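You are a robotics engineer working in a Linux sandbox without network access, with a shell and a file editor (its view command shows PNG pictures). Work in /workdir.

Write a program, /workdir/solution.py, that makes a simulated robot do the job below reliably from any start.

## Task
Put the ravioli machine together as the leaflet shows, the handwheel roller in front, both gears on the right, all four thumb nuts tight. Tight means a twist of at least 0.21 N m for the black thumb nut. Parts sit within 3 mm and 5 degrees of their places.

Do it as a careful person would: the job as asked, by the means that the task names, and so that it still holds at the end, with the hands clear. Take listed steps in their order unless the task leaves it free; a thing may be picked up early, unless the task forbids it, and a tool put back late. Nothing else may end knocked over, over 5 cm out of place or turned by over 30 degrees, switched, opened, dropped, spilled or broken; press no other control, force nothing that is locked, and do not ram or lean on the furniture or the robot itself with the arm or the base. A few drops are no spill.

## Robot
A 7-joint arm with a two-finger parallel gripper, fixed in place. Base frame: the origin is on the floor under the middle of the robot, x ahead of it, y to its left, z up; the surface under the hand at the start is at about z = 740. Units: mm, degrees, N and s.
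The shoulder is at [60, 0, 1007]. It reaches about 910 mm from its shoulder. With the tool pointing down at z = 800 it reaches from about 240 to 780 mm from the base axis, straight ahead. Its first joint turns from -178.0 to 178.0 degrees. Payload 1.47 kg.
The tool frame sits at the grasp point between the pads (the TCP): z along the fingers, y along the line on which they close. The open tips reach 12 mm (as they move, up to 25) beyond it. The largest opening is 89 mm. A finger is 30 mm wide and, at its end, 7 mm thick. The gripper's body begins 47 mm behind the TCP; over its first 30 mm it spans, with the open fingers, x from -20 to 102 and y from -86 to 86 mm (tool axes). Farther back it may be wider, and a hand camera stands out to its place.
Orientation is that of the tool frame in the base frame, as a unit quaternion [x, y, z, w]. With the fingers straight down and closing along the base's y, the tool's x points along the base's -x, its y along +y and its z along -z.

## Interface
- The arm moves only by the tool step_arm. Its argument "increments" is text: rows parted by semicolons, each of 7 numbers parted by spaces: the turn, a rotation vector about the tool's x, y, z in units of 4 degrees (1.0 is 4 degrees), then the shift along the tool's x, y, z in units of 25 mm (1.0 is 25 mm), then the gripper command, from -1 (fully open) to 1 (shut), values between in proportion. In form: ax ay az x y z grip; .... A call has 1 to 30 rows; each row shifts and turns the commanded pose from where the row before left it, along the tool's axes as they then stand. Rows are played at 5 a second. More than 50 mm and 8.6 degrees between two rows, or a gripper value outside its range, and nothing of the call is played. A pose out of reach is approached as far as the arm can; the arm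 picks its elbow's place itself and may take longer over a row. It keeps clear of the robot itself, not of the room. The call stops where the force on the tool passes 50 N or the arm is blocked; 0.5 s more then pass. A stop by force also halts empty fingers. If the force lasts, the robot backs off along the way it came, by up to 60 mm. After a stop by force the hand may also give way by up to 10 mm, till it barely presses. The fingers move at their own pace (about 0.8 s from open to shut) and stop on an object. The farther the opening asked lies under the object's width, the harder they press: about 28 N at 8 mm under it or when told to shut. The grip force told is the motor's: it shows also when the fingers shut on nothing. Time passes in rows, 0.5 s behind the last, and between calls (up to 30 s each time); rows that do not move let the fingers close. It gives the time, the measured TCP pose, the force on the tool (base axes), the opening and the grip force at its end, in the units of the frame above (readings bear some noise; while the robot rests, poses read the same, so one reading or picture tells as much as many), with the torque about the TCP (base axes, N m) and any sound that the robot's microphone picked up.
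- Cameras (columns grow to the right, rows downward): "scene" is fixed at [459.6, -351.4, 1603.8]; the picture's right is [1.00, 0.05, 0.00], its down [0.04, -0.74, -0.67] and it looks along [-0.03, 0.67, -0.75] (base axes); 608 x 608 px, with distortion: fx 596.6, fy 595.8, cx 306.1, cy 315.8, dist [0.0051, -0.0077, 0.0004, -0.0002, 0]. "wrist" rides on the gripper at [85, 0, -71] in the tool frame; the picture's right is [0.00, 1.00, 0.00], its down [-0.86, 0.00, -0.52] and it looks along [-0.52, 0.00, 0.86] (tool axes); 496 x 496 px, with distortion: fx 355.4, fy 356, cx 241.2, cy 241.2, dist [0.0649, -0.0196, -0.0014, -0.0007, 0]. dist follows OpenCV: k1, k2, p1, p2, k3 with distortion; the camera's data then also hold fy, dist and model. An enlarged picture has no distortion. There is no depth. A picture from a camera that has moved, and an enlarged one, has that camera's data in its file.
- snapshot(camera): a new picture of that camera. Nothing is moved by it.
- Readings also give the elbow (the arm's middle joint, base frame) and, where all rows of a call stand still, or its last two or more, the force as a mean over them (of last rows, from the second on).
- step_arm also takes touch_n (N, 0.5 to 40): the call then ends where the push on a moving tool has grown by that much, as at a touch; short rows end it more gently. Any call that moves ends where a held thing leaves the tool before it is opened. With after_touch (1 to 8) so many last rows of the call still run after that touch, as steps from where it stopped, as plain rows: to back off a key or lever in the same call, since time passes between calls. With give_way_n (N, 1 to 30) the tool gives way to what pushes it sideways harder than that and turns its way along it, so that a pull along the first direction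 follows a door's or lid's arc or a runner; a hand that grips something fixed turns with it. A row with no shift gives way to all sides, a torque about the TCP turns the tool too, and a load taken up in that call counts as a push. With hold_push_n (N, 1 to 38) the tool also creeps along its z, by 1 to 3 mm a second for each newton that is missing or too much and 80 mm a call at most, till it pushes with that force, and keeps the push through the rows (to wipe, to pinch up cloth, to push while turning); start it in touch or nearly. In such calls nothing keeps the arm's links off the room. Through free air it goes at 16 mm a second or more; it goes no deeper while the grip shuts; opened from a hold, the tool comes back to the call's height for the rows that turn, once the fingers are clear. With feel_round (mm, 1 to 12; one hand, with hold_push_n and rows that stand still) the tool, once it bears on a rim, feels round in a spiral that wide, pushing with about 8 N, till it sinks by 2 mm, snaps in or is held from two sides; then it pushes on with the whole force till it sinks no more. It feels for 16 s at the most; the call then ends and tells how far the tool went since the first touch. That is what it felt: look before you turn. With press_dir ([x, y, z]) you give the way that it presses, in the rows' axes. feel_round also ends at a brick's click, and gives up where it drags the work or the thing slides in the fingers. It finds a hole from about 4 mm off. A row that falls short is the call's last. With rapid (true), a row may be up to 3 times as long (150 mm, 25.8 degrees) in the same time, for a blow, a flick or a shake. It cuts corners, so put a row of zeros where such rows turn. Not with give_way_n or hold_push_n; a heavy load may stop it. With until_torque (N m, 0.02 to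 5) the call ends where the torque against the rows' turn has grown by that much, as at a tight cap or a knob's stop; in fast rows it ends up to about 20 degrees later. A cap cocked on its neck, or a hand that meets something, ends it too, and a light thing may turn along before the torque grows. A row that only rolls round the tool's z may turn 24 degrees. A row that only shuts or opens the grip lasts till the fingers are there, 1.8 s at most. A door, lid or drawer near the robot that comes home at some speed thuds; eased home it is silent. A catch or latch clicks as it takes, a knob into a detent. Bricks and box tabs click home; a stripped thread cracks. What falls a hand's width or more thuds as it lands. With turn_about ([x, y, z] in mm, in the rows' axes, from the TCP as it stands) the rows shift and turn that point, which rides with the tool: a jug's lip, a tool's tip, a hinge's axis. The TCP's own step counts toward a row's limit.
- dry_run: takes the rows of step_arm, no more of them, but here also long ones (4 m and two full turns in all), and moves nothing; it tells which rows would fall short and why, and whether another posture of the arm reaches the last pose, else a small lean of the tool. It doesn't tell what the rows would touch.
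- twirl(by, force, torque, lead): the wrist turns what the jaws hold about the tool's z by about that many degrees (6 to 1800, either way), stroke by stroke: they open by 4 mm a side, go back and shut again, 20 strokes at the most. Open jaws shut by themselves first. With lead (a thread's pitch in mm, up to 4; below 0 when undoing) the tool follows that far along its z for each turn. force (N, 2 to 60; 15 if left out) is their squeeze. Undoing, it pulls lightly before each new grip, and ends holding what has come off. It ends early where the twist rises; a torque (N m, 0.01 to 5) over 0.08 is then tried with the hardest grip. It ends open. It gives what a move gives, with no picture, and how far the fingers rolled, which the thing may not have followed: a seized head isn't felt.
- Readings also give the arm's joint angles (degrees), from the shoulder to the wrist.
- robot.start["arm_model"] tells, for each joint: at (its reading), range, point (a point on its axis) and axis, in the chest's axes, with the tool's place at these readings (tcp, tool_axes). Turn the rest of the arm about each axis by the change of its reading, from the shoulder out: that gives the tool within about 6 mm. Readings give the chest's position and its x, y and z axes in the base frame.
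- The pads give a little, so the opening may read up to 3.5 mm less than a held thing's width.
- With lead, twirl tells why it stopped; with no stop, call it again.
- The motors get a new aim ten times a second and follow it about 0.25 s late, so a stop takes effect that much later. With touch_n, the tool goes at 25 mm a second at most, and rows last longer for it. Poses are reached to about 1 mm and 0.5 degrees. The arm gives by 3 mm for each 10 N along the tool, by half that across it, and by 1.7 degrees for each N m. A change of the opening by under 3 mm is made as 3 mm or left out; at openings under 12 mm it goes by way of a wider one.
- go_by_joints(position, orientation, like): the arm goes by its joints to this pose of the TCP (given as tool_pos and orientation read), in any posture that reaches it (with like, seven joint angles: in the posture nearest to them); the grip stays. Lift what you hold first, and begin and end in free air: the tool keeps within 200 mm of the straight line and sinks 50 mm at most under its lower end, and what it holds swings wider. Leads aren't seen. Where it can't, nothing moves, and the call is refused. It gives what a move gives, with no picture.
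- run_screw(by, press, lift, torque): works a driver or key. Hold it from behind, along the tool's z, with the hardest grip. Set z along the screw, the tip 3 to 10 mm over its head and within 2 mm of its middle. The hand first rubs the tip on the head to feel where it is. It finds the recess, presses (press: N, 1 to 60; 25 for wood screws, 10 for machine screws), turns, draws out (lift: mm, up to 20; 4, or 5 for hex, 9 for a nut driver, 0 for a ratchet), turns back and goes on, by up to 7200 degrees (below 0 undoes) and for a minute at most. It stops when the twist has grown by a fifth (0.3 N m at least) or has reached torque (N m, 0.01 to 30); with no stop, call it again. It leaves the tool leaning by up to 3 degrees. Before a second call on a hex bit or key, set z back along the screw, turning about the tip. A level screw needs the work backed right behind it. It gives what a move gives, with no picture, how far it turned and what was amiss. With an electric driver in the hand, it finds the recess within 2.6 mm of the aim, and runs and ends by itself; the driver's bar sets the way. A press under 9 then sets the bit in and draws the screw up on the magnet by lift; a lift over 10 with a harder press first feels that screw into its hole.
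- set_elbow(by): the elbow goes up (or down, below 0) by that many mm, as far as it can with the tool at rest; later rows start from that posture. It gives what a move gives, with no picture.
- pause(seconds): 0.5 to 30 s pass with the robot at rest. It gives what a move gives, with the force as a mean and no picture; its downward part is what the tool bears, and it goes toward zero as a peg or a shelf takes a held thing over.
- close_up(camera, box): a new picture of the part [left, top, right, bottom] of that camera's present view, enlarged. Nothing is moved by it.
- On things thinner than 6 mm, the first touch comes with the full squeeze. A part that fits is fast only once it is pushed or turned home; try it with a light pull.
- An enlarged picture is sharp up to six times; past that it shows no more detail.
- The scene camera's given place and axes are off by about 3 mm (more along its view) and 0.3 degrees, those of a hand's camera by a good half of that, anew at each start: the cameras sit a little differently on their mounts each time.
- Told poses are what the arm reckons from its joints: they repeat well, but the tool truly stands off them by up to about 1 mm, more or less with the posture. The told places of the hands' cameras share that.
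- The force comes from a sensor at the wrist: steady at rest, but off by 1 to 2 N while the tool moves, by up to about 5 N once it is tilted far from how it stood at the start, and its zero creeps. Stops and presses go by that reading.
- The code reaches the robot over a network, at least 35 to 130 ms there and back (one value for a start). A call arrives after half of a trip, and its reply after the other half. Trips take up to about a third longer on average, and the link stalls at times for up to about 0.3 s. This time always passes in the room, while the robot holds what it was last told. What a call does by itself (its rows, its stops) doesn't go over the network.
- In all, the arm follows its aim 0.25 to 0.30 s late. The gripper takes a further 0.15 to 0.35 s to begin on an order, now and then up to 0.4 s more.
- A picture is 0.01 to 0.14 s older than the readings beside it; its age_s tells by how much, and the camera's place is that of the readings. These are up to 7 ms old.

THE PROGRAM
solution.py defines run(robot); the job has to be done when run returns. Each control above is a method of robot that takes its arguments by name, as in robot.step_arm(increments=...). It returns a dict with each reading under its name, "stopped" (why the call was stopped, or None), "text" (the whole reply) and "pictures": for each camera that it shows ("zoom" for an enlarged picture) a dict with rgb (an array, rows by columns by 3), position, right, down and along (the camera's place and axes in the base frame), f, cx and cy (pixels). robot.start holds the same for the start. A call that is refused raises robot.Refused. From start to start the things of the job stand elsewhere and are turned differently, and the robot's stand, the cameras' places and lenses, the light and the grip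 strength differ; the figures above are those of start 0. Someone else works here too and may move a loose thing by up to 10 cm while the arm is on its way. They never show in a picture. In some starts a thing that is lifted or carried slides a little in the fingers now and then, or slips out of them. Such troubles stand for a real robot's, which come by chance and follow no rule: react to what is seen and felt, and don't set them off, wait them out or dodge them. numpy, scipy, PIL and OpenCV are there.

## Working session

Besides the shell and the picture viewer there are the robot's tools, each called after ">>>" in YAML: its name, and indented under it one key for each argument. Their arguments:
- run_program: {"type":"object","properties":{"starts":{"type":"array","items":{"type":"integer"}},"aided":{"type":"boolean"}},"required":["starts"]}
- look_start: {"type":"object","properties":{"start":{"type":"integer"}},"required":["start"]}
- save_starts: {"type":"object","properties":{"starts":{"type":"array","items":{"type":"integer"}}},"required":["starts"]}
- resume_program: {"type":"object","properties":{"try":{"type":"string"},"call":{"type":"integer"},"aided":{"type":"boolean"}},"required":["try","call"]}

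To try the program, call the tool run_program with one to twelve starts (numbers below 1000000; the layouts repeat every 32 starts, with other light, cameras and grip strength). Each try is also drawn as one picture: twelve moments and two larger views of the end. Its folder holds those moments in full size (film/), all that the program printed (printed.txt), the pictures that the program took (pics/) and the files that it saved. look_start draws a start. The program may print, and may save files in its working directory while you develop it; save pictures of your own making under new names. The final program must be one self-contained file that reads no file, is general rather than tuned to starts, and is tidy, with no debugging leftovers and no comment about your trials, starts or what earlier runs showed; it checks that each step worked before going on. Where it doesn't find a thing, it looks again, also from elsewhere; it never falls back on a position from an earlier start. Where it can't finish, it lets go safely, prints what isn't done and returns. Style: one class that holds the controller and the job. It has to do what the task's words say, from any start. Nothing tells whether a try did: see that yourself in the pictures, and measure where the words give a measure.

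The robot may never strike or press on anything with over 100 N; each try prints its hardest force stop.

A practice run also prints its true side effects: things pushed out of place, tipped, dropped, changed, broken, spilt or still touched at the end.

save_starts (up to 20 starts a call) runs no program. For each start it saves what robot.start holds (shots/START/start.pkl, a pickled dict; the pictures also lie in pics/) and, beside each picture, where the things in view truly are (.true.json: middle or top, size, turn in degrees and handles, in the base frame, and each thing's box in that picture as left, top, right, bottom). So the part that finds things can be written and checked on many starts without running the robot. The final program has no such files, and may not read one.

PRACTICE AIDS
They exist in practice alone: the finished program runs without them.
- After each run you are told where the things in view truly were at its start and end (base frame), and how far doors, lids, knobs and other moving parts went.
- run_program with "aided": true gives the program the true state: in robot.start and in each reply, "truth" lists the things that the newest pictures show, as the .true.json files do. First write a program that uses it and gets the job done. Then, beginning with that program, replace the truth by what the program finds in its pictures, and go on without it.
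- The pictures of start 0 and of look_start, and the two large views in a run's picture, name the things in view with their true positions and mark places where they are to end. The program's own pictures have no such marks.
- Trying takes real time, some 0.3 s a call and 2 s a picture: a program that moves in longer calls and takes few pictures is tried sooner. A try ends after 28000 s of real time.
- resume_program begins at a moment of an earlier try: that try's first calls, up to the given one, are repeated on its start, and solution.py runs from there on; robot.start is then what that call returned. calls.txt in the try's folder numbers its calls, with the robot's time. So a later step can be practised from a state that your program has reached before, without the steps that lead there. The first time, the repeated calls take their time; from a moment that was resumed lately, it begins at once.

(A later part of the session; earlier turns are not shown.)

View /workdir/runs/002_start2/film.png

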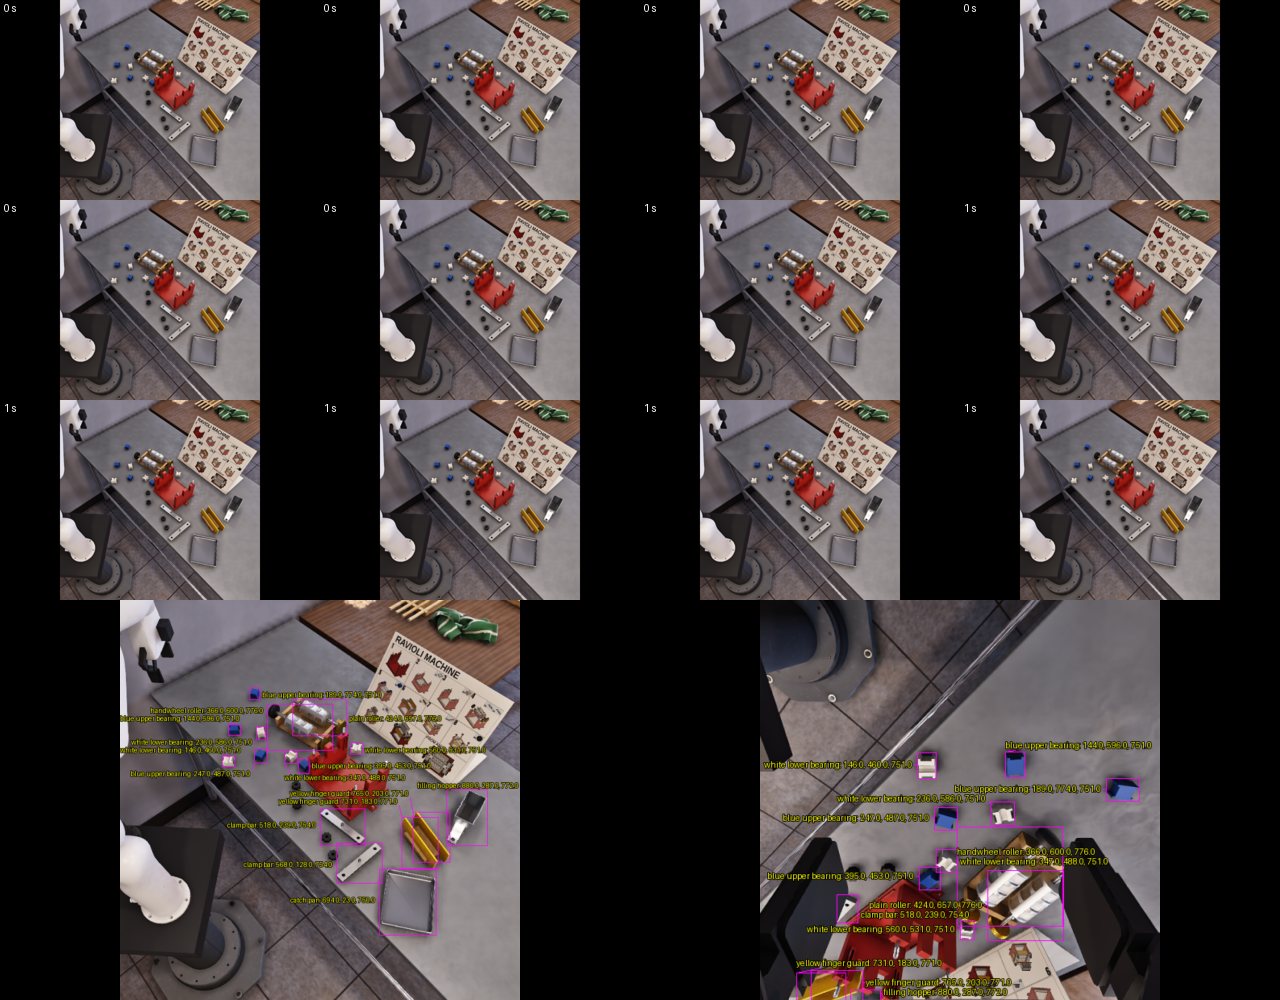

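```bash
cd /workdir && cat > my/mont.py <<'EOF'
import sys
from PIL import Image
def mont(out, files, cols=2, size=None):
    ims=[Image.open(f).convert('RGB') for f in files]
    if size: ims=[i.resize((size,int(size*i.height/i.width)),Image.LANCZOS) for i in ims]
    w=max(i.width for i in ims); h=max(i.height for i in ims)
    rows=(len(ims)+cols-1)//cols
    M=Image.new('RGB',(w*cols,h*rows))
    for k,i in enumerate(ims): M.paste(i,((k%cols)*w,(k//cols)*h))
    M.save(out)
if __name__=='__main__':
    mont(sys.argv[1], sys.argv[4:], int(sys.argv[2]), int(sys.argv[3]) or None)
EOF
P=runs/002_start2/pics
python3 my/mont.py my/a.png 2 0 $P/00[1-4]_zoom.png
python3 my/mont.py my/b.png 2 0 $P/00[5-9]_zoom.png
python3 my/mont.py my/c.png 2 0 $P/01[0-3]_zoom.png
python3 my/mont.py my/d.png 2 0 $P/01[4-6]_zoom.png
```

```text
(no output)
```

View /workdir/my/a.png

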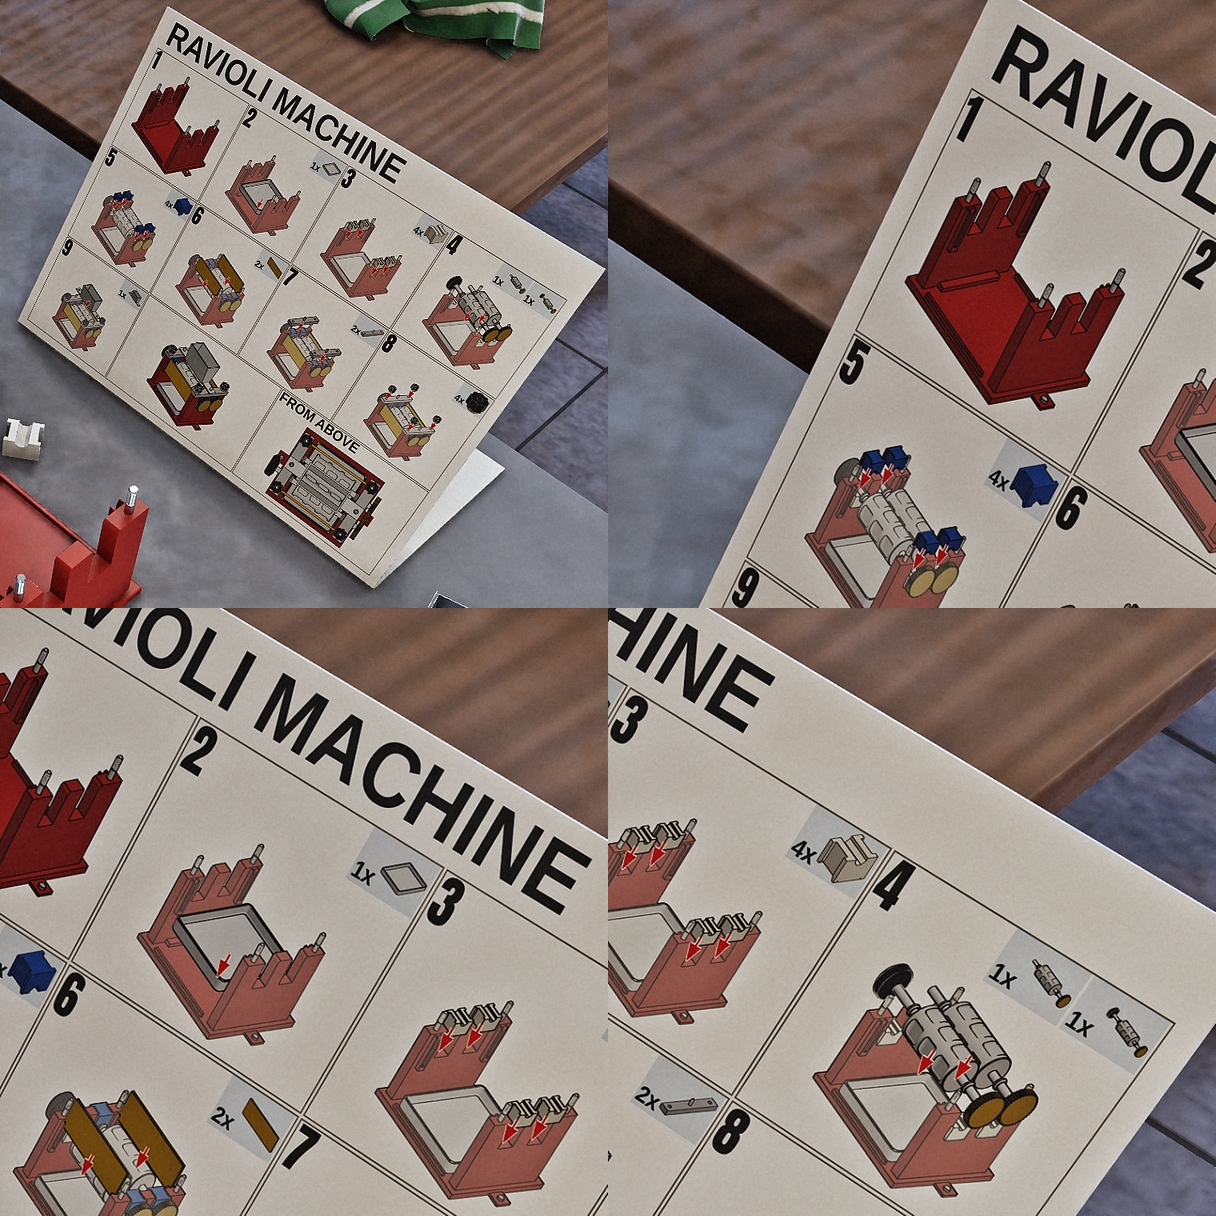

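View /workdir/my/b.png

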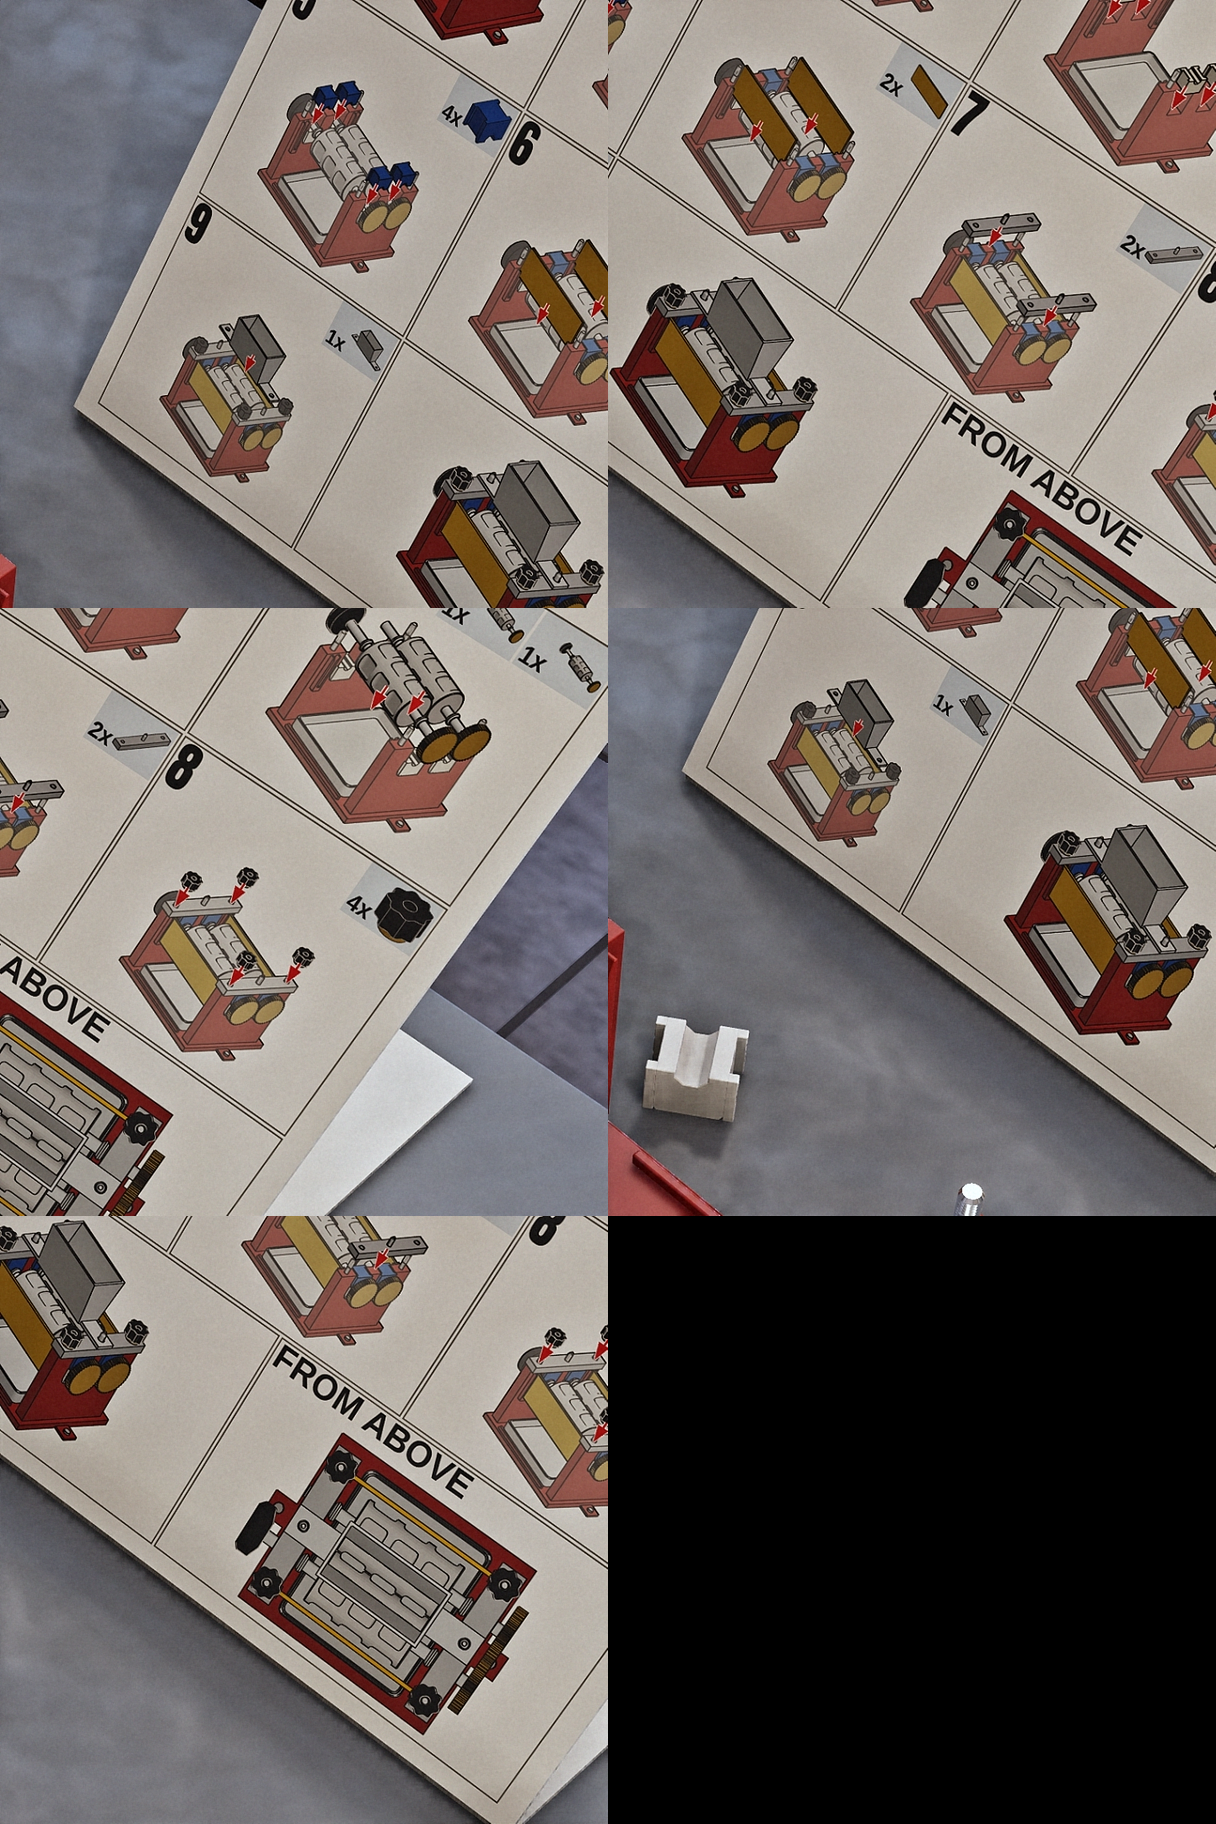

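View /workdir/my/c.png

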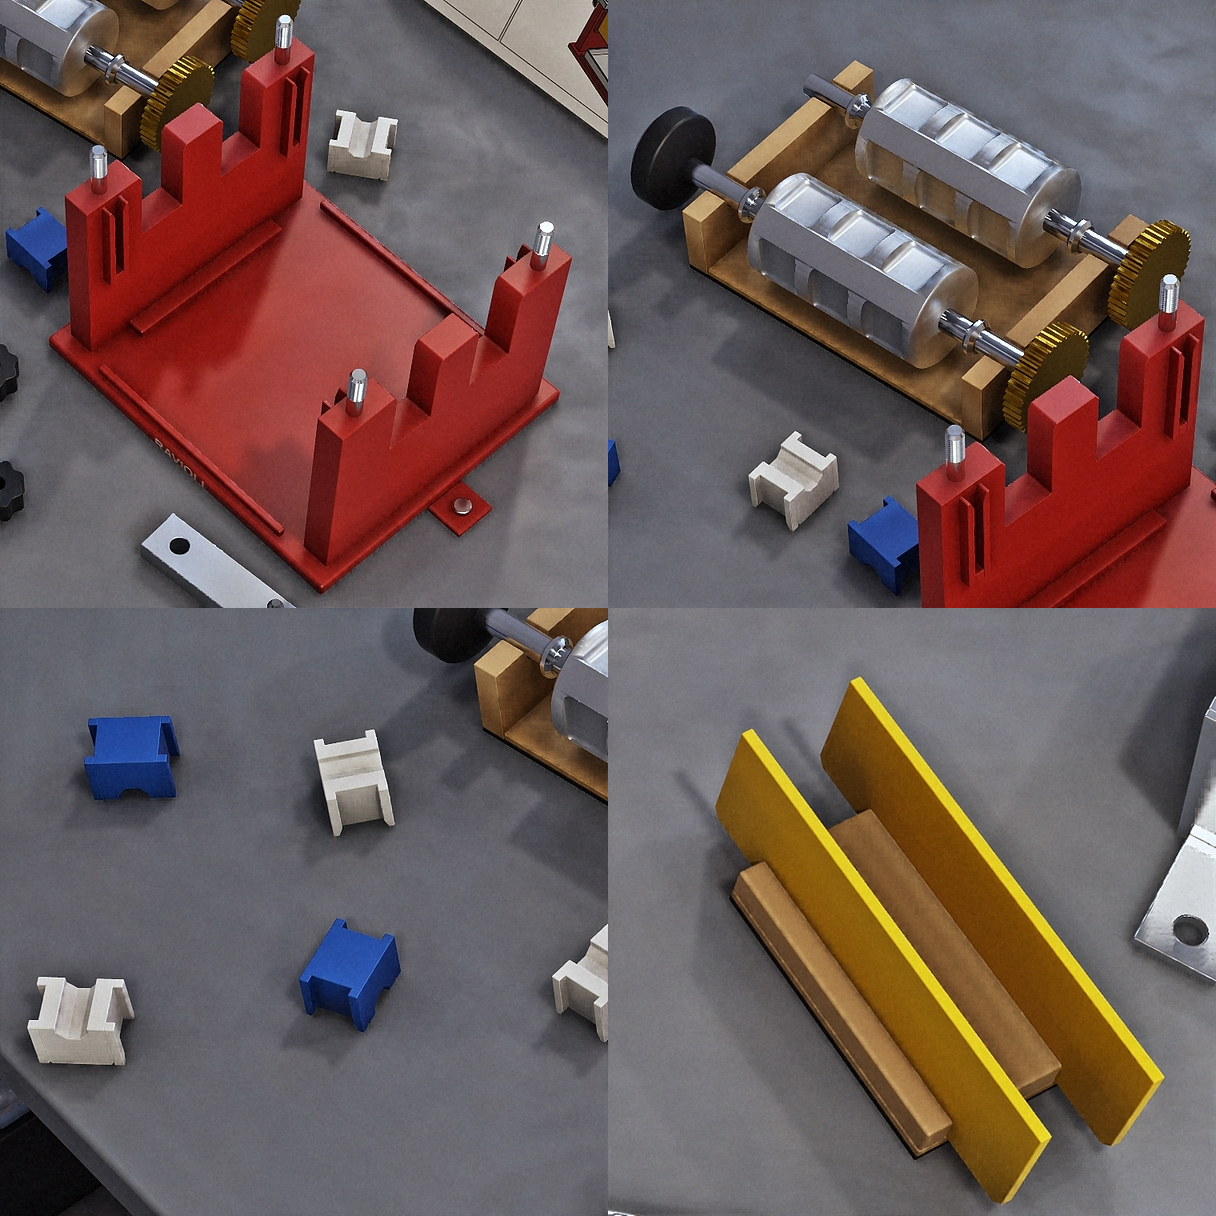

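View /workdir/my/d.png

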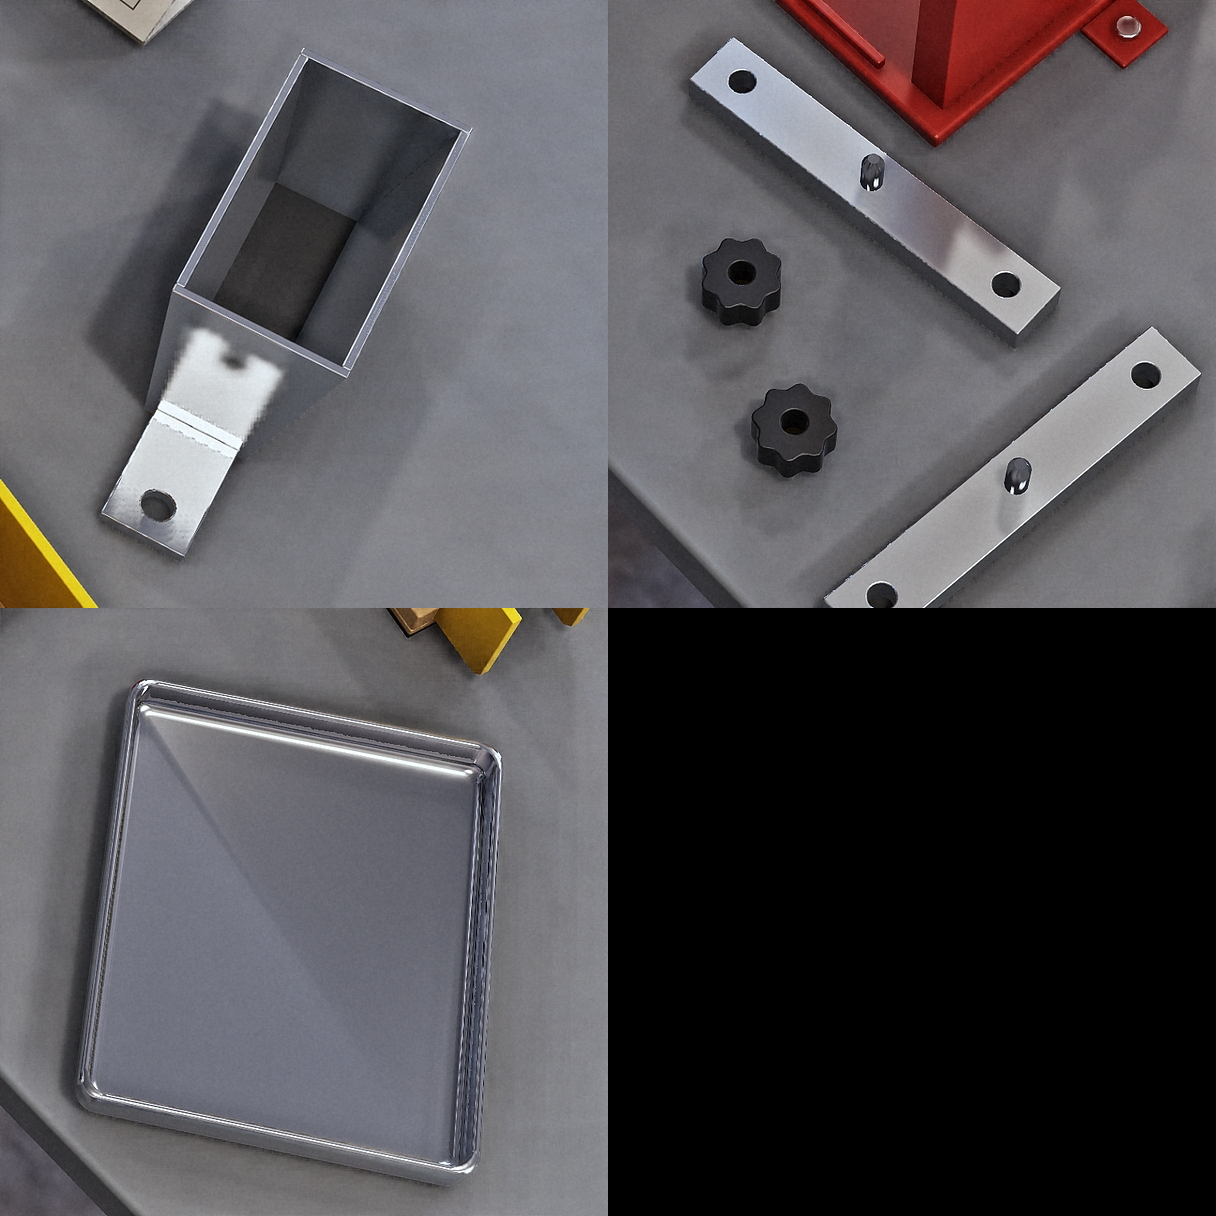

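>>> save_starts:
  starts: [32,33,34,35]

```text
shots/32: start.pkl, pics/000_scene.true.json, pics/000_wrist.true.json
shots/33: start.pkl, pics/000_scene.true.json, pics/000_wrist.true.json
shots/34: start.pkl, pics/000_scene.true.json, pics/000_wrist.true.json
shots/35: start.pkl, pics/000_scene.true.json, pics/000_wrist.true.json
```

```bash
cd /workdir && python3 - <<'EOF'
import pickle, json, numpy as np
np.set_printoptions(precision=1,suppress=True,linewidth=200)
for i in list(range(16))+[32,33,34,35]:
    s=pickle.load(open(f'shots/{i}/start.pkl','rb'))
    m=s['arm_model']
    t=json.load(open(f'shots/{i}/pics/000_scene.true.json'))['things']
    sh=np.array(s['chest position'])+np.array(s['chest axes']).T@np.array(m['point'][0])
    d=[(np.hypot(x['centre'][0]-sh[0],x['centre'][1]-sh[1]),x['name']) for x in t]
    d.sort()
    print(i,'chest',s['chest position'],s['chest axes'][0],'p0',m['point'][0],'ax',m['axis'][0],'q',s['joint angles'],'table',t[0]['foot_top_z'][0])
    print('    ',[(round(a),b[:12]) for a,b in d[:2]+d[-4:]])
EOF
```

```text
0 chest [-0.1, 0.1, 1007.0] [1.0, 0.0002, 0.0] p0 [60.0, 0.0, 0.0] ax [0.0, 0.0, 1.0] q [66.7, -21.3, -30.1, 116.8, -10.5, 82.0, -140.2] table 740.0
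     [(401, 'blue upper b'), (432, 'black thumb '), (675, 'yellow finge'), (706, 'filling hopp'), (738, 'plain roller'), (749, 'white lower ')]
1 chest [-0.1, -0.2, 1006.9] [1.0, -0.0004, 0.0] p0 [60.0, 0.0, 0.0] ax [0.0, 0.0, 1.0] q [50.5, -4.5, 0.2, 108.0, 0.0, 76.5, -129.3] table 740.0
     [(401, 'clamp bar'), (411, 'clamp bar'), (642, 'blue upper b'), (669, 'plain roller'), (721, 'blue upper b'), (733, 'filling hopp')]
2 chest [0.0, -0.0, 1006.9] [1.0, 0.0, 0.0] p0 [60.0, 0.0, 0.0] ax [0.0, 0.0, 1.0] q [92.3, 4.7, 0.2, 91.9, 0.0, 83.3, -87.5] table 740.0
     [(468, 'white lower '), (517, 'clamp bar'), (734, 'yellow finge'), (751, 'plain roller'), (785, 'blue upper b'), (869, 'filling hopp')]
3 chest [0.2, -0.1, 1006.8] [1.0, 0.0002, 0.0] p0 [60.0, 0.0, 0.0] ax [0.0, 0.0, 1.0] q [103.3, -13.2, 0.8, 102.6, 0.2, 90.6, -75.8] table 740.0
     [(420, 'clamp bar'), (426, 'clamp bar'), (650, 'handwheel ro'), (710, 'blue upper b'), (713, 'plain roller'), (784, 'white lower ')]
4 chest [0.0, 0.0, 1006.9] [1.0, 0.0002, 0.0] p0 [60.0, 0.0, 0.0] ax [0.0, 0.0, 1.0] q [26.2, -3.3, 0.6, 103.8, 0.0, 79.4, -153.3] table 740.0
     [(349, 'white lower '), (356, 'white lower '), (654, 'yellow finge'), (659, 'clamp bar'), (683, 'plain roller'), (832, 'filling hopp')]
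5 chest [-0.0, -0.2, 1007.1] [1.0, 0.0, 0.0] p0 [60.0, 0.0, 0.0] ax [0.0, 0.0, 1.0] q [82.4, -55.4, -45.8, 119.7, -37.2, 102.5, -137.2] table 740.0
     [(297, 'white lower '), (335, 'white lower '), (612, 'blue upper b'), (631, 'blue upper b'), (690, 'catch pan'), (752, 'filling hopp')]
6 chest [-0.0, -0.0, 1007.0] [1.0, 0.0, 0.0] p0 [60.0, 0.0, 0.0] ax [0.0, 0.0, 1.0] q [42.7, 1.9, 1.6, 101.2, -0.1, 76.9, -135.7] table 740.0
     [(353, 'white lower '), (361, 'blue upper b'), (643, 'plain roller'), (646, 'catch pan'), (649, 'yellow finge'), (738, 'blue upper b')]
7 chest [-0.0, -0.0, 1007.0] [1.0, 0.0002, 0.0] p0 [60.0, 0.0, 0.0] ax [0.0, 0.0, 1.0] q [69.4, -21.7, -31.8, 105.7, -11.3, 93.0, -141.2] table 740.0
     [(392, 'clamp bar'), (463, 'white lower '), (699, 'white lower '), (704, 'yellow finge'), (718, 'handwheel ro'), (785, 'plain roller')]
8 chest [0.1, -0.1, 1007.1] [1.0, 0.0002, 0.0] p0 [60.0, 0.0, 0.0] ax [0.0, 0.0, 1.0] q [74.6, -26.8, 0.3, 121.0, 0.1, 85.8, -105.2] table 740.0
     [(444, 'clamp bar'), (451, 'clamp bar'), (688, 'catch pan'), (703, 'plain roller'), (703, 'white lower '), (785, 'filling hopp')]
9 chest [-0.0, -0.1, 1006.9] [1.0, 0.0002, 0.0] p0 [60.0, 0.0, 0.0] ax [0.0, 0.0, 1.0] q [51.2, -11.2, -18.5, 107.4, -3.6, 83.3, -146.6] table 740.0
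     [(376, 'blue upper b'), (391, 'white lower '), (663, 'blue upper b'), (682, 'plain roller'), (691, 'catch pan'), (713, 'filling hopp')]
10 chest [0.1, 0.1, 1006.9] [1.0, 0.0002, 0.0] p0 [60.0, 0.0, 0.0] ax [0.0, 0.0, 1.0] q [65.5, 0.1, 0.3, 99.3, 0.0, 80.6, -114.2] table 740.0
     [(516, 'clamp bar'), (530, 'blue upper b'), (745, 'plain roller'), (747, 'white lower '), (772, 'yellow finge'), (787, 'blue upper b')]
11 chest [0.1, -0.1, 1006.9] [1.0, -0.0004, 0.0] p0 [60.0, 0.0, 0.0] ax [0.0, 0.0, 1.0] q [37.1, -8.7, -1.8, 99.1, -0.3, 89.6, -144.7] table 740.0
     [(401, 'blue upper b'), (416, 'clamp bar'), (639, 'filling hopp'), (688, 'blue upper b'), (695, 'yellow finge'), (731, 'yellow finge')]
12 chest [0.1, 0.0, 1007.0] [1.0, 0.0002, 0.0] p0 [60.0, 0.0, 0.0] ax [0.0, 0.0, 1.0] q [-41.2, -17.1, 23.9, 112.7, 6.9, 83.0, 160.8] table 740.0
     [(321, 'blue upper b'), (331, 'blue upper b'), (772, 'yellow finge'), (794, 'catch pan'), (800, 'yellow finge'), (854, 'filling hopp')]
13 chest [0.1, 0.0, 1006.9] [1.0, 0.0002, 0.0] p0 [60.0, 0.0, 0.0] ax [0.0, 0.0, 1.0] q [81.2, -7.3, 0.6, 100.4, 0.0, 86.9, -98.2] table 740.0
     [(407, 'clamp bar'), (451, 'blue upper b'), (620, 'handwheel ro'), (668, 'blue upper b'), (680, 'plain roller'), (757, 'filling hopp')]
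14 chest [0.2, 0.0, 1007.0] [1.0, 0.0002, 0.0] p0 [60.0, 0.0, 0.0] ax [0.0, 0.0, 1.0] q [66.2, -38.0, -29.5, 118.7, -17.7, 95.2, -139.4] table 740.0
     [(363, 'blue upper b'), (380, 'white lower '), (636, 'blue upper b'), (661, 'yellow finge'), (683, 'blue upper b'), (800, 'filling hopp')]
15 chest [0.1, -0.0, 1007.0] [1.0, -0.0004, 0.0] p0 [60.0, 0.0, 0.0] ax [0.0, 0.0, 1.0] q [57.9, -5.1, 1.8, 96.4, 0.2, 88.8, -120.3] table 740.0
     [(321, 'white lower '), (376, 'blue upper b'), (635, 'yellow finge'), (637, 'white lower '), (655, 'filling hopp'), (659, 'plain roller')]
32 chest [-0.2, -0.1, 1006.9] [1.0, 0.0002, 0.0] p0 [60.0, 0.0, 0.0] ax [0.0, 0.0, 1.0] q [41.5, -12.7, -3.2, 113.6, -0.7, 79.0, -141.4] table 740.0
     [(401, 'blue upper b'), (464, 'clamp bar'), (706, 'filling hopp'), (738, 'plain roller'), (749, 'white lower '), (808, 'blue upper b')]
33 chest [0.1, 0.0, 1006.8] [1.0, -0.0004, 0.0] p0 [60.0, 0.0, 0.0] ax [0.0, 0.0, 1.0] q [43.5, -9.7, -9.4, 113.4, -1.6, 76.2, -145.3] table 740.0
     [(401, 'clamp bar'), (411, 'clamp bar'), (642, 'blue upper b'), (669, 'plain roller'), (721, 'blue upper b'), (733, 'filling hopp')]
34 chest [0.1, 0.1, 1007.1] [1.0, 0.0, 0.0] p0 [60.0, 0.0, 0.0] ax [0.0, 0.0, 1.0] q [43.2, 2.1, 1.6, 97.6, 0.0, 80.4, -135.2] table 740.0
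     [(468, 'white lower '), (516, 'clamp bar'), (734, 'yellow finge'), (751, 'plain roller'), (785, 'blue upper b'), (869, 'filling hopp')]
35 chest [-0.1, -0.1, 1007.0] [1.0, 0.0002, 0.0] p0 [60.0, 0.0, 0.0] ax [0.0, 0.0, 1.0] q [112.6, 0.5, 0.5, 100.6, 0.0, 78.9, -66.8] table 740.0
     [(421, 'clamp bar'), (426, 'clamp bar'), (650, 'handwheel ro'), (710, 'blue upper b'), (713, 'plain roller'), (784, 'white lower ')]
```

```bash
cd /workdir && cat > my/dev.py <<'EOF'
import numpy as np, json, cv2, pickle
from scipy.spatial.transform import Rotation as Rot
np.set_printoptions(precision=2,suppress=True,linewidth=200)
def unit(v): v=np.asarray(v,float); return v/np.linalg.norm(v)
def rz(d): return Rot.from_euler('z',d,degrees=True).as_matrix()
def ry(d): return Rot.from_euler('y',d,degrees=True).as_matrix()
def rx(d): return Rot.from_euler('x',d,degrees=True).as_matrix()
def down(yaw, pitch=0, roll=0):
    "tool x points along yaw; pitch>0 tips the fingers toward tool +x"
    return rz(yaw)@np.diag([1.,-1,-1])@ry(pitch)@rx(roll)
CAM=np.array([85.,0,-71]); CAMZ=unit([-0.516,0,0.8565])
class Cam:
    def __init__(s,p):
        s.pos=np.array(p['position'],float)
        R=np.array([p['right'],p['down'],p['along']],float)
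        u,_,v=np.linalg.svd(R); s.R=u@v
        s.f=p['f']; s.fy=p.get('fy',p['f']); s.cx=p['cx']; s.cy=p['cy']; s.dist=np.array(p.get('dist',[0]*5),float)
        s.rgb=p.get('rgb')
    def proj(s,P):
        q=(np.asarray(P,float)-s.pos)@s.R.T
        x=q[...,0]/q[...,2]; y=q[...,1]/q[...,2]
        k1,k2,p1,p2,k3=s.dist; r2=x*x+y*y; g=1+k1*r2+k2*r2*r2+k3*r2**3
        xd=x*g+2*p1*x*y+p2*(r2+2*x*x); yd=y*g+p1*(r2+2*y*y)+2*p2*x*y
        return np.stack([s.f*xd+s.cx,s.fy*yd+s.cy],-1)
    def ray(s,uv):
        uv=np.asarray(uv,float).reshape(-1,1,2)
        K=np.array([[s.f,0,s.cx],[0,s.fy,s.cy],[0,0,1]])
        n=cv2.undistortPoints(uv,K,s.dist).reshape(-1,2)
        d=np.c_[n,np.ones(len(n))]@s.R
        return d/np.linalg.norm(d,axis=1,keepdims=True)
    def hit(s,uv,z):
        d=s.ray(uv); return s.pos+d*((z-s.pos[2])/d[:,2:3])
def load(path):
    p=json.load(open(path+'.json')); p['rgb']=cv2.imread(path+'.png')[:,:,::-1].copy(); return Cam(p)
class Arm:
    def __init__(s,robot):
        s.robot=robot; s.g=-1.0; s.take(robot.start)
    def take(s,r):
        s.r=r
        if 'tool_pos' in r:
            s.p=np.array(r['tool_pos'],float); s.R=Rot.from_quat(r['orientation']).as_matrix()
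        return r
    def rows(s,p,R,step=40,turn=8,p0=None,R0=None):
        p0=s.p if p0 is None else p0; R0=s.R if R0 is None else R0
        w=Rot.from_matrix(R0.T@R).as_rotvec(); d=np.asarray(p,float)-p0
        n=max(1,int(np.ceil(max(np.linalg.norm(d)/step,np.degrees(np.linalg.norm(w))/turn))))
        out=[]
        for i in range(n):
            Ri=R0@Rot.from_rotvec(w*i/n).as_matrix()
            out.append(list(np.degrees(w)/n/4)+list(Ri.T@d/n/25)+[s.g])
        return out
    def play(s,rows,**kw):
        for i in range(0,len(rows),30):
            txt='; '.join(' '.join('%.5f'%v for v in r) for r in rows[i:i+30])
            r=s.take(s.robot.step_arm(increments=txt,**kw))
            if r['stopped']: print('STOP',r['stopped']); break
        return r
    def move(s,p,R=None,step=40,turn=8,still=0,**kw):
        R=s.R if R is None else R
        r=s.play(s.rows(p,R,step,turn)+[[0]*6+[s.g]]*still,**kw)
        s.err=(s.p-p, np.degrees(Rot.from_matrix(R.T@s.R).as_rotvec()))
        return r
    def grip(s,g,n=1):
        s.g=g; return s.play([[0]*6+[g]]*n)
    def joints(s,p,R,**kw):
        return s.take(s.robot.go_by_joints(position=list(map(float,p)),orientation=Rot.from_matrix(R).as_quat().tolist(),**kw))
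    def snap(s,cam='wrist'):
        r=s.take(s.robot.snapshot(camera=cam)); return Cam(r['pictures'][cam])
    def zoom(s,box,cam='wrist'):
        r=s.take(s.robot.close_up(camera=cam,box=[int(b) for b in box])); return Cam(r['pictures']['zoom'])
    def aim(s,target,dist,R):
        "tool position that puts target on the wrist camera's axis"
        return np.asarray(target,float)-R@CAMZ*dist-R@CAM
EOF
python3 - <<'EOF'
import sys; sys.path.insert(0,'/workdir/my')
from dev import *
for i in range(16):
    c=load(f'/workdir/shots/{i}/pics/000_scene')
    im=c.rgb.astype(int); m=((im[...,0]>2*im[...,1]+15)&(im[...,0]>2*im[...,2]+15)).astype(np.uint8)
    n,l,st,ce=cv2.connectedComponentsWithStats(m); k=1+np.argmax(st[1:,4])
    P=c.hit(ce[k],775)[0]; print(i,P,np.hypot(P[0]-60,P[1]).round(), np.degrees(np.arctan2(P[1],P[0]-60)).round())
print(open('/workdir/shots/6/pics/000_scene.true.json').read())
EOF
```

```text
0 [427.69 414.1  775.  ] 554.0 48.0
1 [552.    65.97 775.  ] 496.0 8.0
2 [517.93 386.26 775.  ] 599.0 40.0
3 [373.75 385.78 775.  ] 497.0 51.0
4 [449.93 311.87 775.  ] 499.0 39.0
5 [ 340.   -341.76  775.  ] 442.0 -51.0
6 [543.11  60.32 775.  ] 487.0 7.0
7 [490.49 419.74 775.  ] 601.0 44.0
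8 [456.04 387.45 775.  ] 554.0 44.0
9 [418.11 368.25 775.  ] 514.0 46.0
10 [491.52 425.05 775.  ] 606.0 45.0
11 [595.94   6.48 775.  ] 536.0 1.0
12 [604.6  180.28 775.  ] 574.0 18.0
13 [384.49 389.63 775.  ] 507.0 50.0
14 [455.65 315.2  775.  ] 506.0 39.0
15 [548.49   8.54 775.  ] 489.0 1.0
{"time_s": 0.0, "things": [{"name": "white lower bearing", "centre": [363.0, 374.0, 751.0], "size": [25.0, 33.0, 22.0], "yaw": 22.0, "tilt": 0, "foot_top_z": [740.0, 762.0], "box": [118, 215, 141, 235]}, {"name": "blue upper bearing", "centre": [367.0, 314.0, 751.0], "size": [25.0, 33.0, 22.0], "yaw": -70.0, "tilt": 0, "foot_top_z": [740.0, 762.0], "box": [136, 230, 158, 252]}, {"name": "white lower bearing", "centre": [375.0, 159.0, 751.0], "size": [25.0, 33.0, 22.0], "yaw": -72.0, "tilt": 0, "foot_top_z": [740.0, 762.0], "box": [183, 272, 206, 295]}, {"name": "blue upper bearing", "centre": [549.0, 553.0, 751.0], "size": [25.0, 33.0, 22.0], "yaw": -67.0, "tilt": 0, "foot_top_z": [740.0, 762.0], "box": [148, 136, 168, 154]}, {"name": "white lower bearing", "centre": [392.0, 516.0, 751.0], "size": [25.0, 33.0, 22.0], "yaw": -4.0, "tilt": 0, "foot_top_z": [740.0, 762.0], "box": [97, 173, 116, 193]}, {"name": "blue upper bearing", "centre": [422.0, 333.0, 751.0], "size": [25.0, 33.0, 22.0], "yaw": -33.0, "tilt": 0, "foot_top_z": [740.0, 762.0], "box": [158, 213, 172, 233]}, {"name": "white lower bearing", "centre": [420.0, -51.0, 751.0], "size": [25.0, 33.0, 22.0], "yaw": -53.0, "tilt": 0, "foot_top_z": [740.0, 762.0], "box": [274, 327, 292, 351]}, {"name": "blue upper bearing", "centre": [407.0, 101.0, 751.0], "size": [25.0, 33.0, 22.0], "yaw": 137.0, "tilt": 0, "foot_top_z": [740.0, 762.0], "box": [219, 282, 234, 303]}, {"name": "handwheel roller", "centre": [552.0, 303.0, 776.0], "size":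 [242.0, 52.0, 52.0], "yaw": -87.0, "tilt": 2, "foot_top_z": [749.0, 803.0], "box": [179, 156, 265, 228]}, {"name": "plain roller", "centre": [632.0, 293.0, 776.0], "size": [213.0, 52.0, 52.0], "yaw": -87.0, "tilt": 2, "foot_top_z": [749.0, 803.0], "box": [223, 153, 293, 213]}, {"name": "catch pan", "centre": [514.0, -460.0, 750.0], "size": [130.0, 150.0, 20.0], "yaw": -55.0, "tilt": 0, "foot_top_z": [740.0, 760.0], "box": [450, 417, 543, 525]}, {"name": "yellow finger guard", "centre": [614.0, -253.0, 771.0], "size": [152.0, 4.0, 50.0], "yaw": -104.0, "tilt": 0, "foot_top_z": [746.0, 796.0], "box": [417, 304, 473, 384]}, {"name": "clamp bar", "centre": [432.0, -284.0, 754.0], "size": [24.0, 150.0, 28.0], "yaw": -58.0, "tilt": 0, "foot_top_z": [740.0, 768.0], "box": [361, 383, 397, 469]}, {"name": "yellow finger guard", "centre": [653.0, -263.0, 771.0], "size": [152.0, 4.0, 50.0], "yaw": -104.0, "tilt": 0, "foot_top_z": [746.0, 796.0], "box": [435, 297, 493, 375]}, {"name": "clamp bar", "centre": [396.0, -138.0, 754.0], "size": [24.0, 150.0, 28.0], "yaw": -122.0, "tilt": 0, "foot_top_z": [740.0, 768.0], "box": [261, 366, 349, 392]}, {"name": "filling hopper", "centre": [664.0, -44.0, 772.0], "size": [194.0, 56.0, 65.0], "yaw": 84.0, "tilt": 0, "foot_top_z": [740.0, 805.0], "box": [343, 228, 415, 307]}]}
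```

```bash
cd /workdir && cat > solution.py <<'EOF'
import sys; sys.path.insert(0,'/workdir/my')
from dev import *
import time
def run(robot):
    a=Arm(robot)
    t=time.time()
    # turn to camera on the far side
    for yaw in (120,60,0):
        r=a.move([430,200,1060],down(yaw)); print(yaw,a.err,r['joint angles'],r['time_s'])
    print(r['text']); print(r.keys(), r['pictures'].keys())
    r=a.grip(-1,2); print(a.p,r['time_s']);
    F=np.array([535,55,800.])
    for yaw,pitch,d in ((0,31,330),(0,0,300),(90,0,300),(-90,0,300)):
        R=down(yaw,pitch); p=a.aim(F,d,R)
        r=a.move(p,R); print(yaw,p,a.err,r['joint angles'],r['time_s'], r['wrist_force'])
        r=a.grip(-1,2); print(a.p-p)
        c=a.snap()
        uv=c.proj(F)
        a.zoom([uv[0]-150,uv[1]-150,uv[0]+150,uv[1]+150])
    print(robot.dry_run(increments='0 0 0 0 20 0 -1')['text'])
    print(time.time()-t)
EOF
```

```text
(no output)
```

>>> run_program:
  starts: [6]

```text
start 6: the program ran to its end; ended at 24 s after 21 calls; force stops 0; side effects: none; picture: runs/004_start6/film.png
truly, at the start (base frame, mm): white lower bearing middle [363.0, 374.0, 751.0], turned 22.0 degrees; blue upper bearing middle [367.0, 314.0, 751.0], turned -70.0 degrees; white lower bearing middle [375.0, 159.0, 751.0], turned -72.0 degrees; blue upper bearing middle [549.0, 553.0, 751.0], turned -67.0 degrees; white lower bearing middle [392.0, 516.0, 751.0], turned -4.0 degrees; blue upper bearing middle [422.0, 333.0, 751.0], turned -33.0 degrees; white lower bearing middle [420.0, -51.0, 751.0], turned -53.0 degrees; blue upper bearing middle [407.0, 101.0, 751.0], turned 137.0 degrees; handwheel roller middle [552.0, 303.0, 776.0], turned -87.0 degrees; plain roller middle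 [632.0, 293.0, 776.0], turned -87.0 degrees; catch pan middle [514.0, -460.0, 750.0], turned -55.0 degrees; yellow finger guard middle [614.0, -253.0, 771.0], turned -104.0 degrees; clamp bar middle [432.0, -284.0, 754.0], turned -58.0 degrees; yellow finger guard middle [653.0, -263.0, 771.0], turned -104.0 degrees; clamp bar middle [396.0, -138.0, 754.0], turned -122.0 degrees; filling hopper middle [664.0, -44.0, 772.0], turned 84.0 degrees
truly, at the end (base frame, mm): white lower bearing middle [363.0, 374.0, 751.0], turned 22.0 degrees; blue upper bearing middle [367.0, 314.0, 751.0], turned -70.0 degrees; white lower bearing middle [375.0, 159.0, 751.0], turned -72.0 degrees; blue upper bearing middle [549.0, 553.0, 751.0], turned -67.0 degrees; white lower bearing middle [392.0, 516.0, 751.0], turned -4.0 degrees; blue upper bearing middle [422.0, 333.0, 751.0], turned -33.0 degrees; white lower bearing middle [420.0, -51.0, 751.0], turned -53.0 degrees; blue upper bearing middle [407.0, 101.0, 751.0], turned 137.0 degrees; handwheel roller middle [552.0, 303.0, 776.0], turned -87.0 degrees; plain roller middle [632.0, 293.0, 776.0], turned -87.0 degrees; catch pan middle [514.0, -460.0, 750.0], turned -55.0 degrees; yellow finger guard middle [614.0, -253.0, 771.0], turned -104.0 degrees; clamp bar middle [432.0, -284.0, 754.0], turned -58.0 degrees; yellow finger guard middle [653.0, -263.0, 771.0], turned -104.0 degrees; clamp bar middle [396.0, -138.0, 754.0], turned -122.0 degrees; filling hopper middle [664.0, -44.0, 772.0], turned 84.0 degrees
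120 (array([-0.7,  0.2, -0.2]), array([-0.1 ,  0.06,  0.16])) [32.7, -11.6, -3.8, 114.1, -0.7, 77.4, -90.7] 2.2
60 (array([ 0.2,  0.1, -0.1]), array([-0.1 , -0.06, -0.1 ])) [27.0, -11.4, 1.3, 113.8, 0.1, 77.6, -31.9] 4.4
0 (array([ 0.4, -0.2, -0.2]), array([ 0.  ,  0.  , -0.11])) [21.3, -11.4, 6.3, 113.8, 1.3, 77.7, 27.1] 6.7
time_s: 6.7
tool_pos: [430.4, 199.8, 1059.8]
orientation: [1.0, 0.001, 0.0, 0.0]
wrist_force: [0.0, 0.2, 0.0]
torque: [-0.04, 0.01, 0.0]
opening: 88.9
gripper_force: 0.0
joint angles: [21.3, -11.4, 6.3, 113.8, 1.3, 77.7, 27.1]
elbow: [51.0, 3.2, 1305.0]
joints allow a turn about the tool's z of: [150.0, -200.0]
chest position: [-0.0, -0.0, 1007.0]
chest axes: [[1.0, 0.0, 0.0], [0.0, 1.0, 0.0], [0.0, 0.0, 1.0]]
dict_keys(['stopped', 'text', 'time_s', 'tool_pos', 'orientation', 'wrist_force', 'torque', 'opening', 'gripper_force', 'joint angles', 'elbow', "joints allow a turn about the tool's z of", 'chest position', 'chest axes', 'pictures']) dict_keys([])
[ 430.4  199.7 1059.8] 7.7
0 [ 499.09   55.   1025.36] (array([ 0.01,  0.3 , -0.06]), array([ 0.22, -0.15,  0.06])) [14.0, -27.2, -5.4, 144.9, -12.4, 32.2, 17.2] 9.3 [-0.6, 0.4, 0.3]
[-0.09  0.1  -0.26]
0 [604.81  55.   985.97] (array([ 0.69, -0.5 ,  0.83]), array([-0.23, -0.11,  0.  ])) [14.9, 14.7, -10.4, 95.4, 2.6, 70.2, 4.0] 11.9 [-0.3, 0.2, 0.3]
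[ 0.09 -0.6  -0.17]
90 [535.   124.81 985.97] (array([ 0.2 ,  0.49, -0.37]), array([-0.24, -0.24,  0.16])) [15.0, 3.4, -0.2, 109.9, -0.2, 66.6, -74.8] 16.2 [0.0, 0.0, 0.1]
[ 0.3   0.49 -0.07]
-90 [535.   -14.81 985.97] (array([ 0.7 , -0.39, -0.27]), array([ 0.  , -0.16,  0.16])) [7.2, 0.6, -9.1, 113.2, 0.3, 66.3, 88.1] 22.6 [-0.2, 0.2, 0.2]
[ 0.8  -0.29 -0.27]
would fall short: row 1 (row 1: the arm would meet the robot's body; short by 168.0 mm and 0.0 degrees; no clear posture reaches the last pose from here)
26.27069401741028
```

```bash
cd /workdir && ls runs/004_start6/pics; P=runs/004_start6/pics; python3 my/mont.py my/a.png 2 0 $P/00[1-4]_*.png;  python3 my/mont.py my/b.png 2 0 $P/00[5-8]_*.png
```

```text
000_scene.json
000_scene.png
000_wrist.json
000_wrist.png
008_wrist.json
008_wrist.png
009_zoom.json
009_zoom.png
013_wrist.json
013_wrist.png
014_zoom.json
014_zoom.png
018_wrist.json
018_wrist.png
019_zoom.json
019_zoom.png
023_wrist.json
023_wrist.png
024_zoom.json
024_zoom.pngTraceback (most recent call last):
  File "/workdir/my/mont.py", line 12, in <module>
    mont(sys.argv[1], sys.argv[4:], int(sys.argv[2]), int(sys.argv[3]) or None)
    ~~~~^^^^^^^^^^^^^^^^^^^^^^^^^^^^^^^^^^^^^^^^^^^^^^^^^^^^^^^^^^^^^^^^^^^^^^^
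  File "/workdir/my/mont.py", line 4, in mont
    ims=[Image.open(f).convert('RGB') for f in files]
         ~~~~~~~~~~^^^
    fp = builtins.open(filename, "rb")
FileNotFoundError: [Errno 2] No such file or directory: 'runs/004_start6/pics/00[1-4]_*.png'
```

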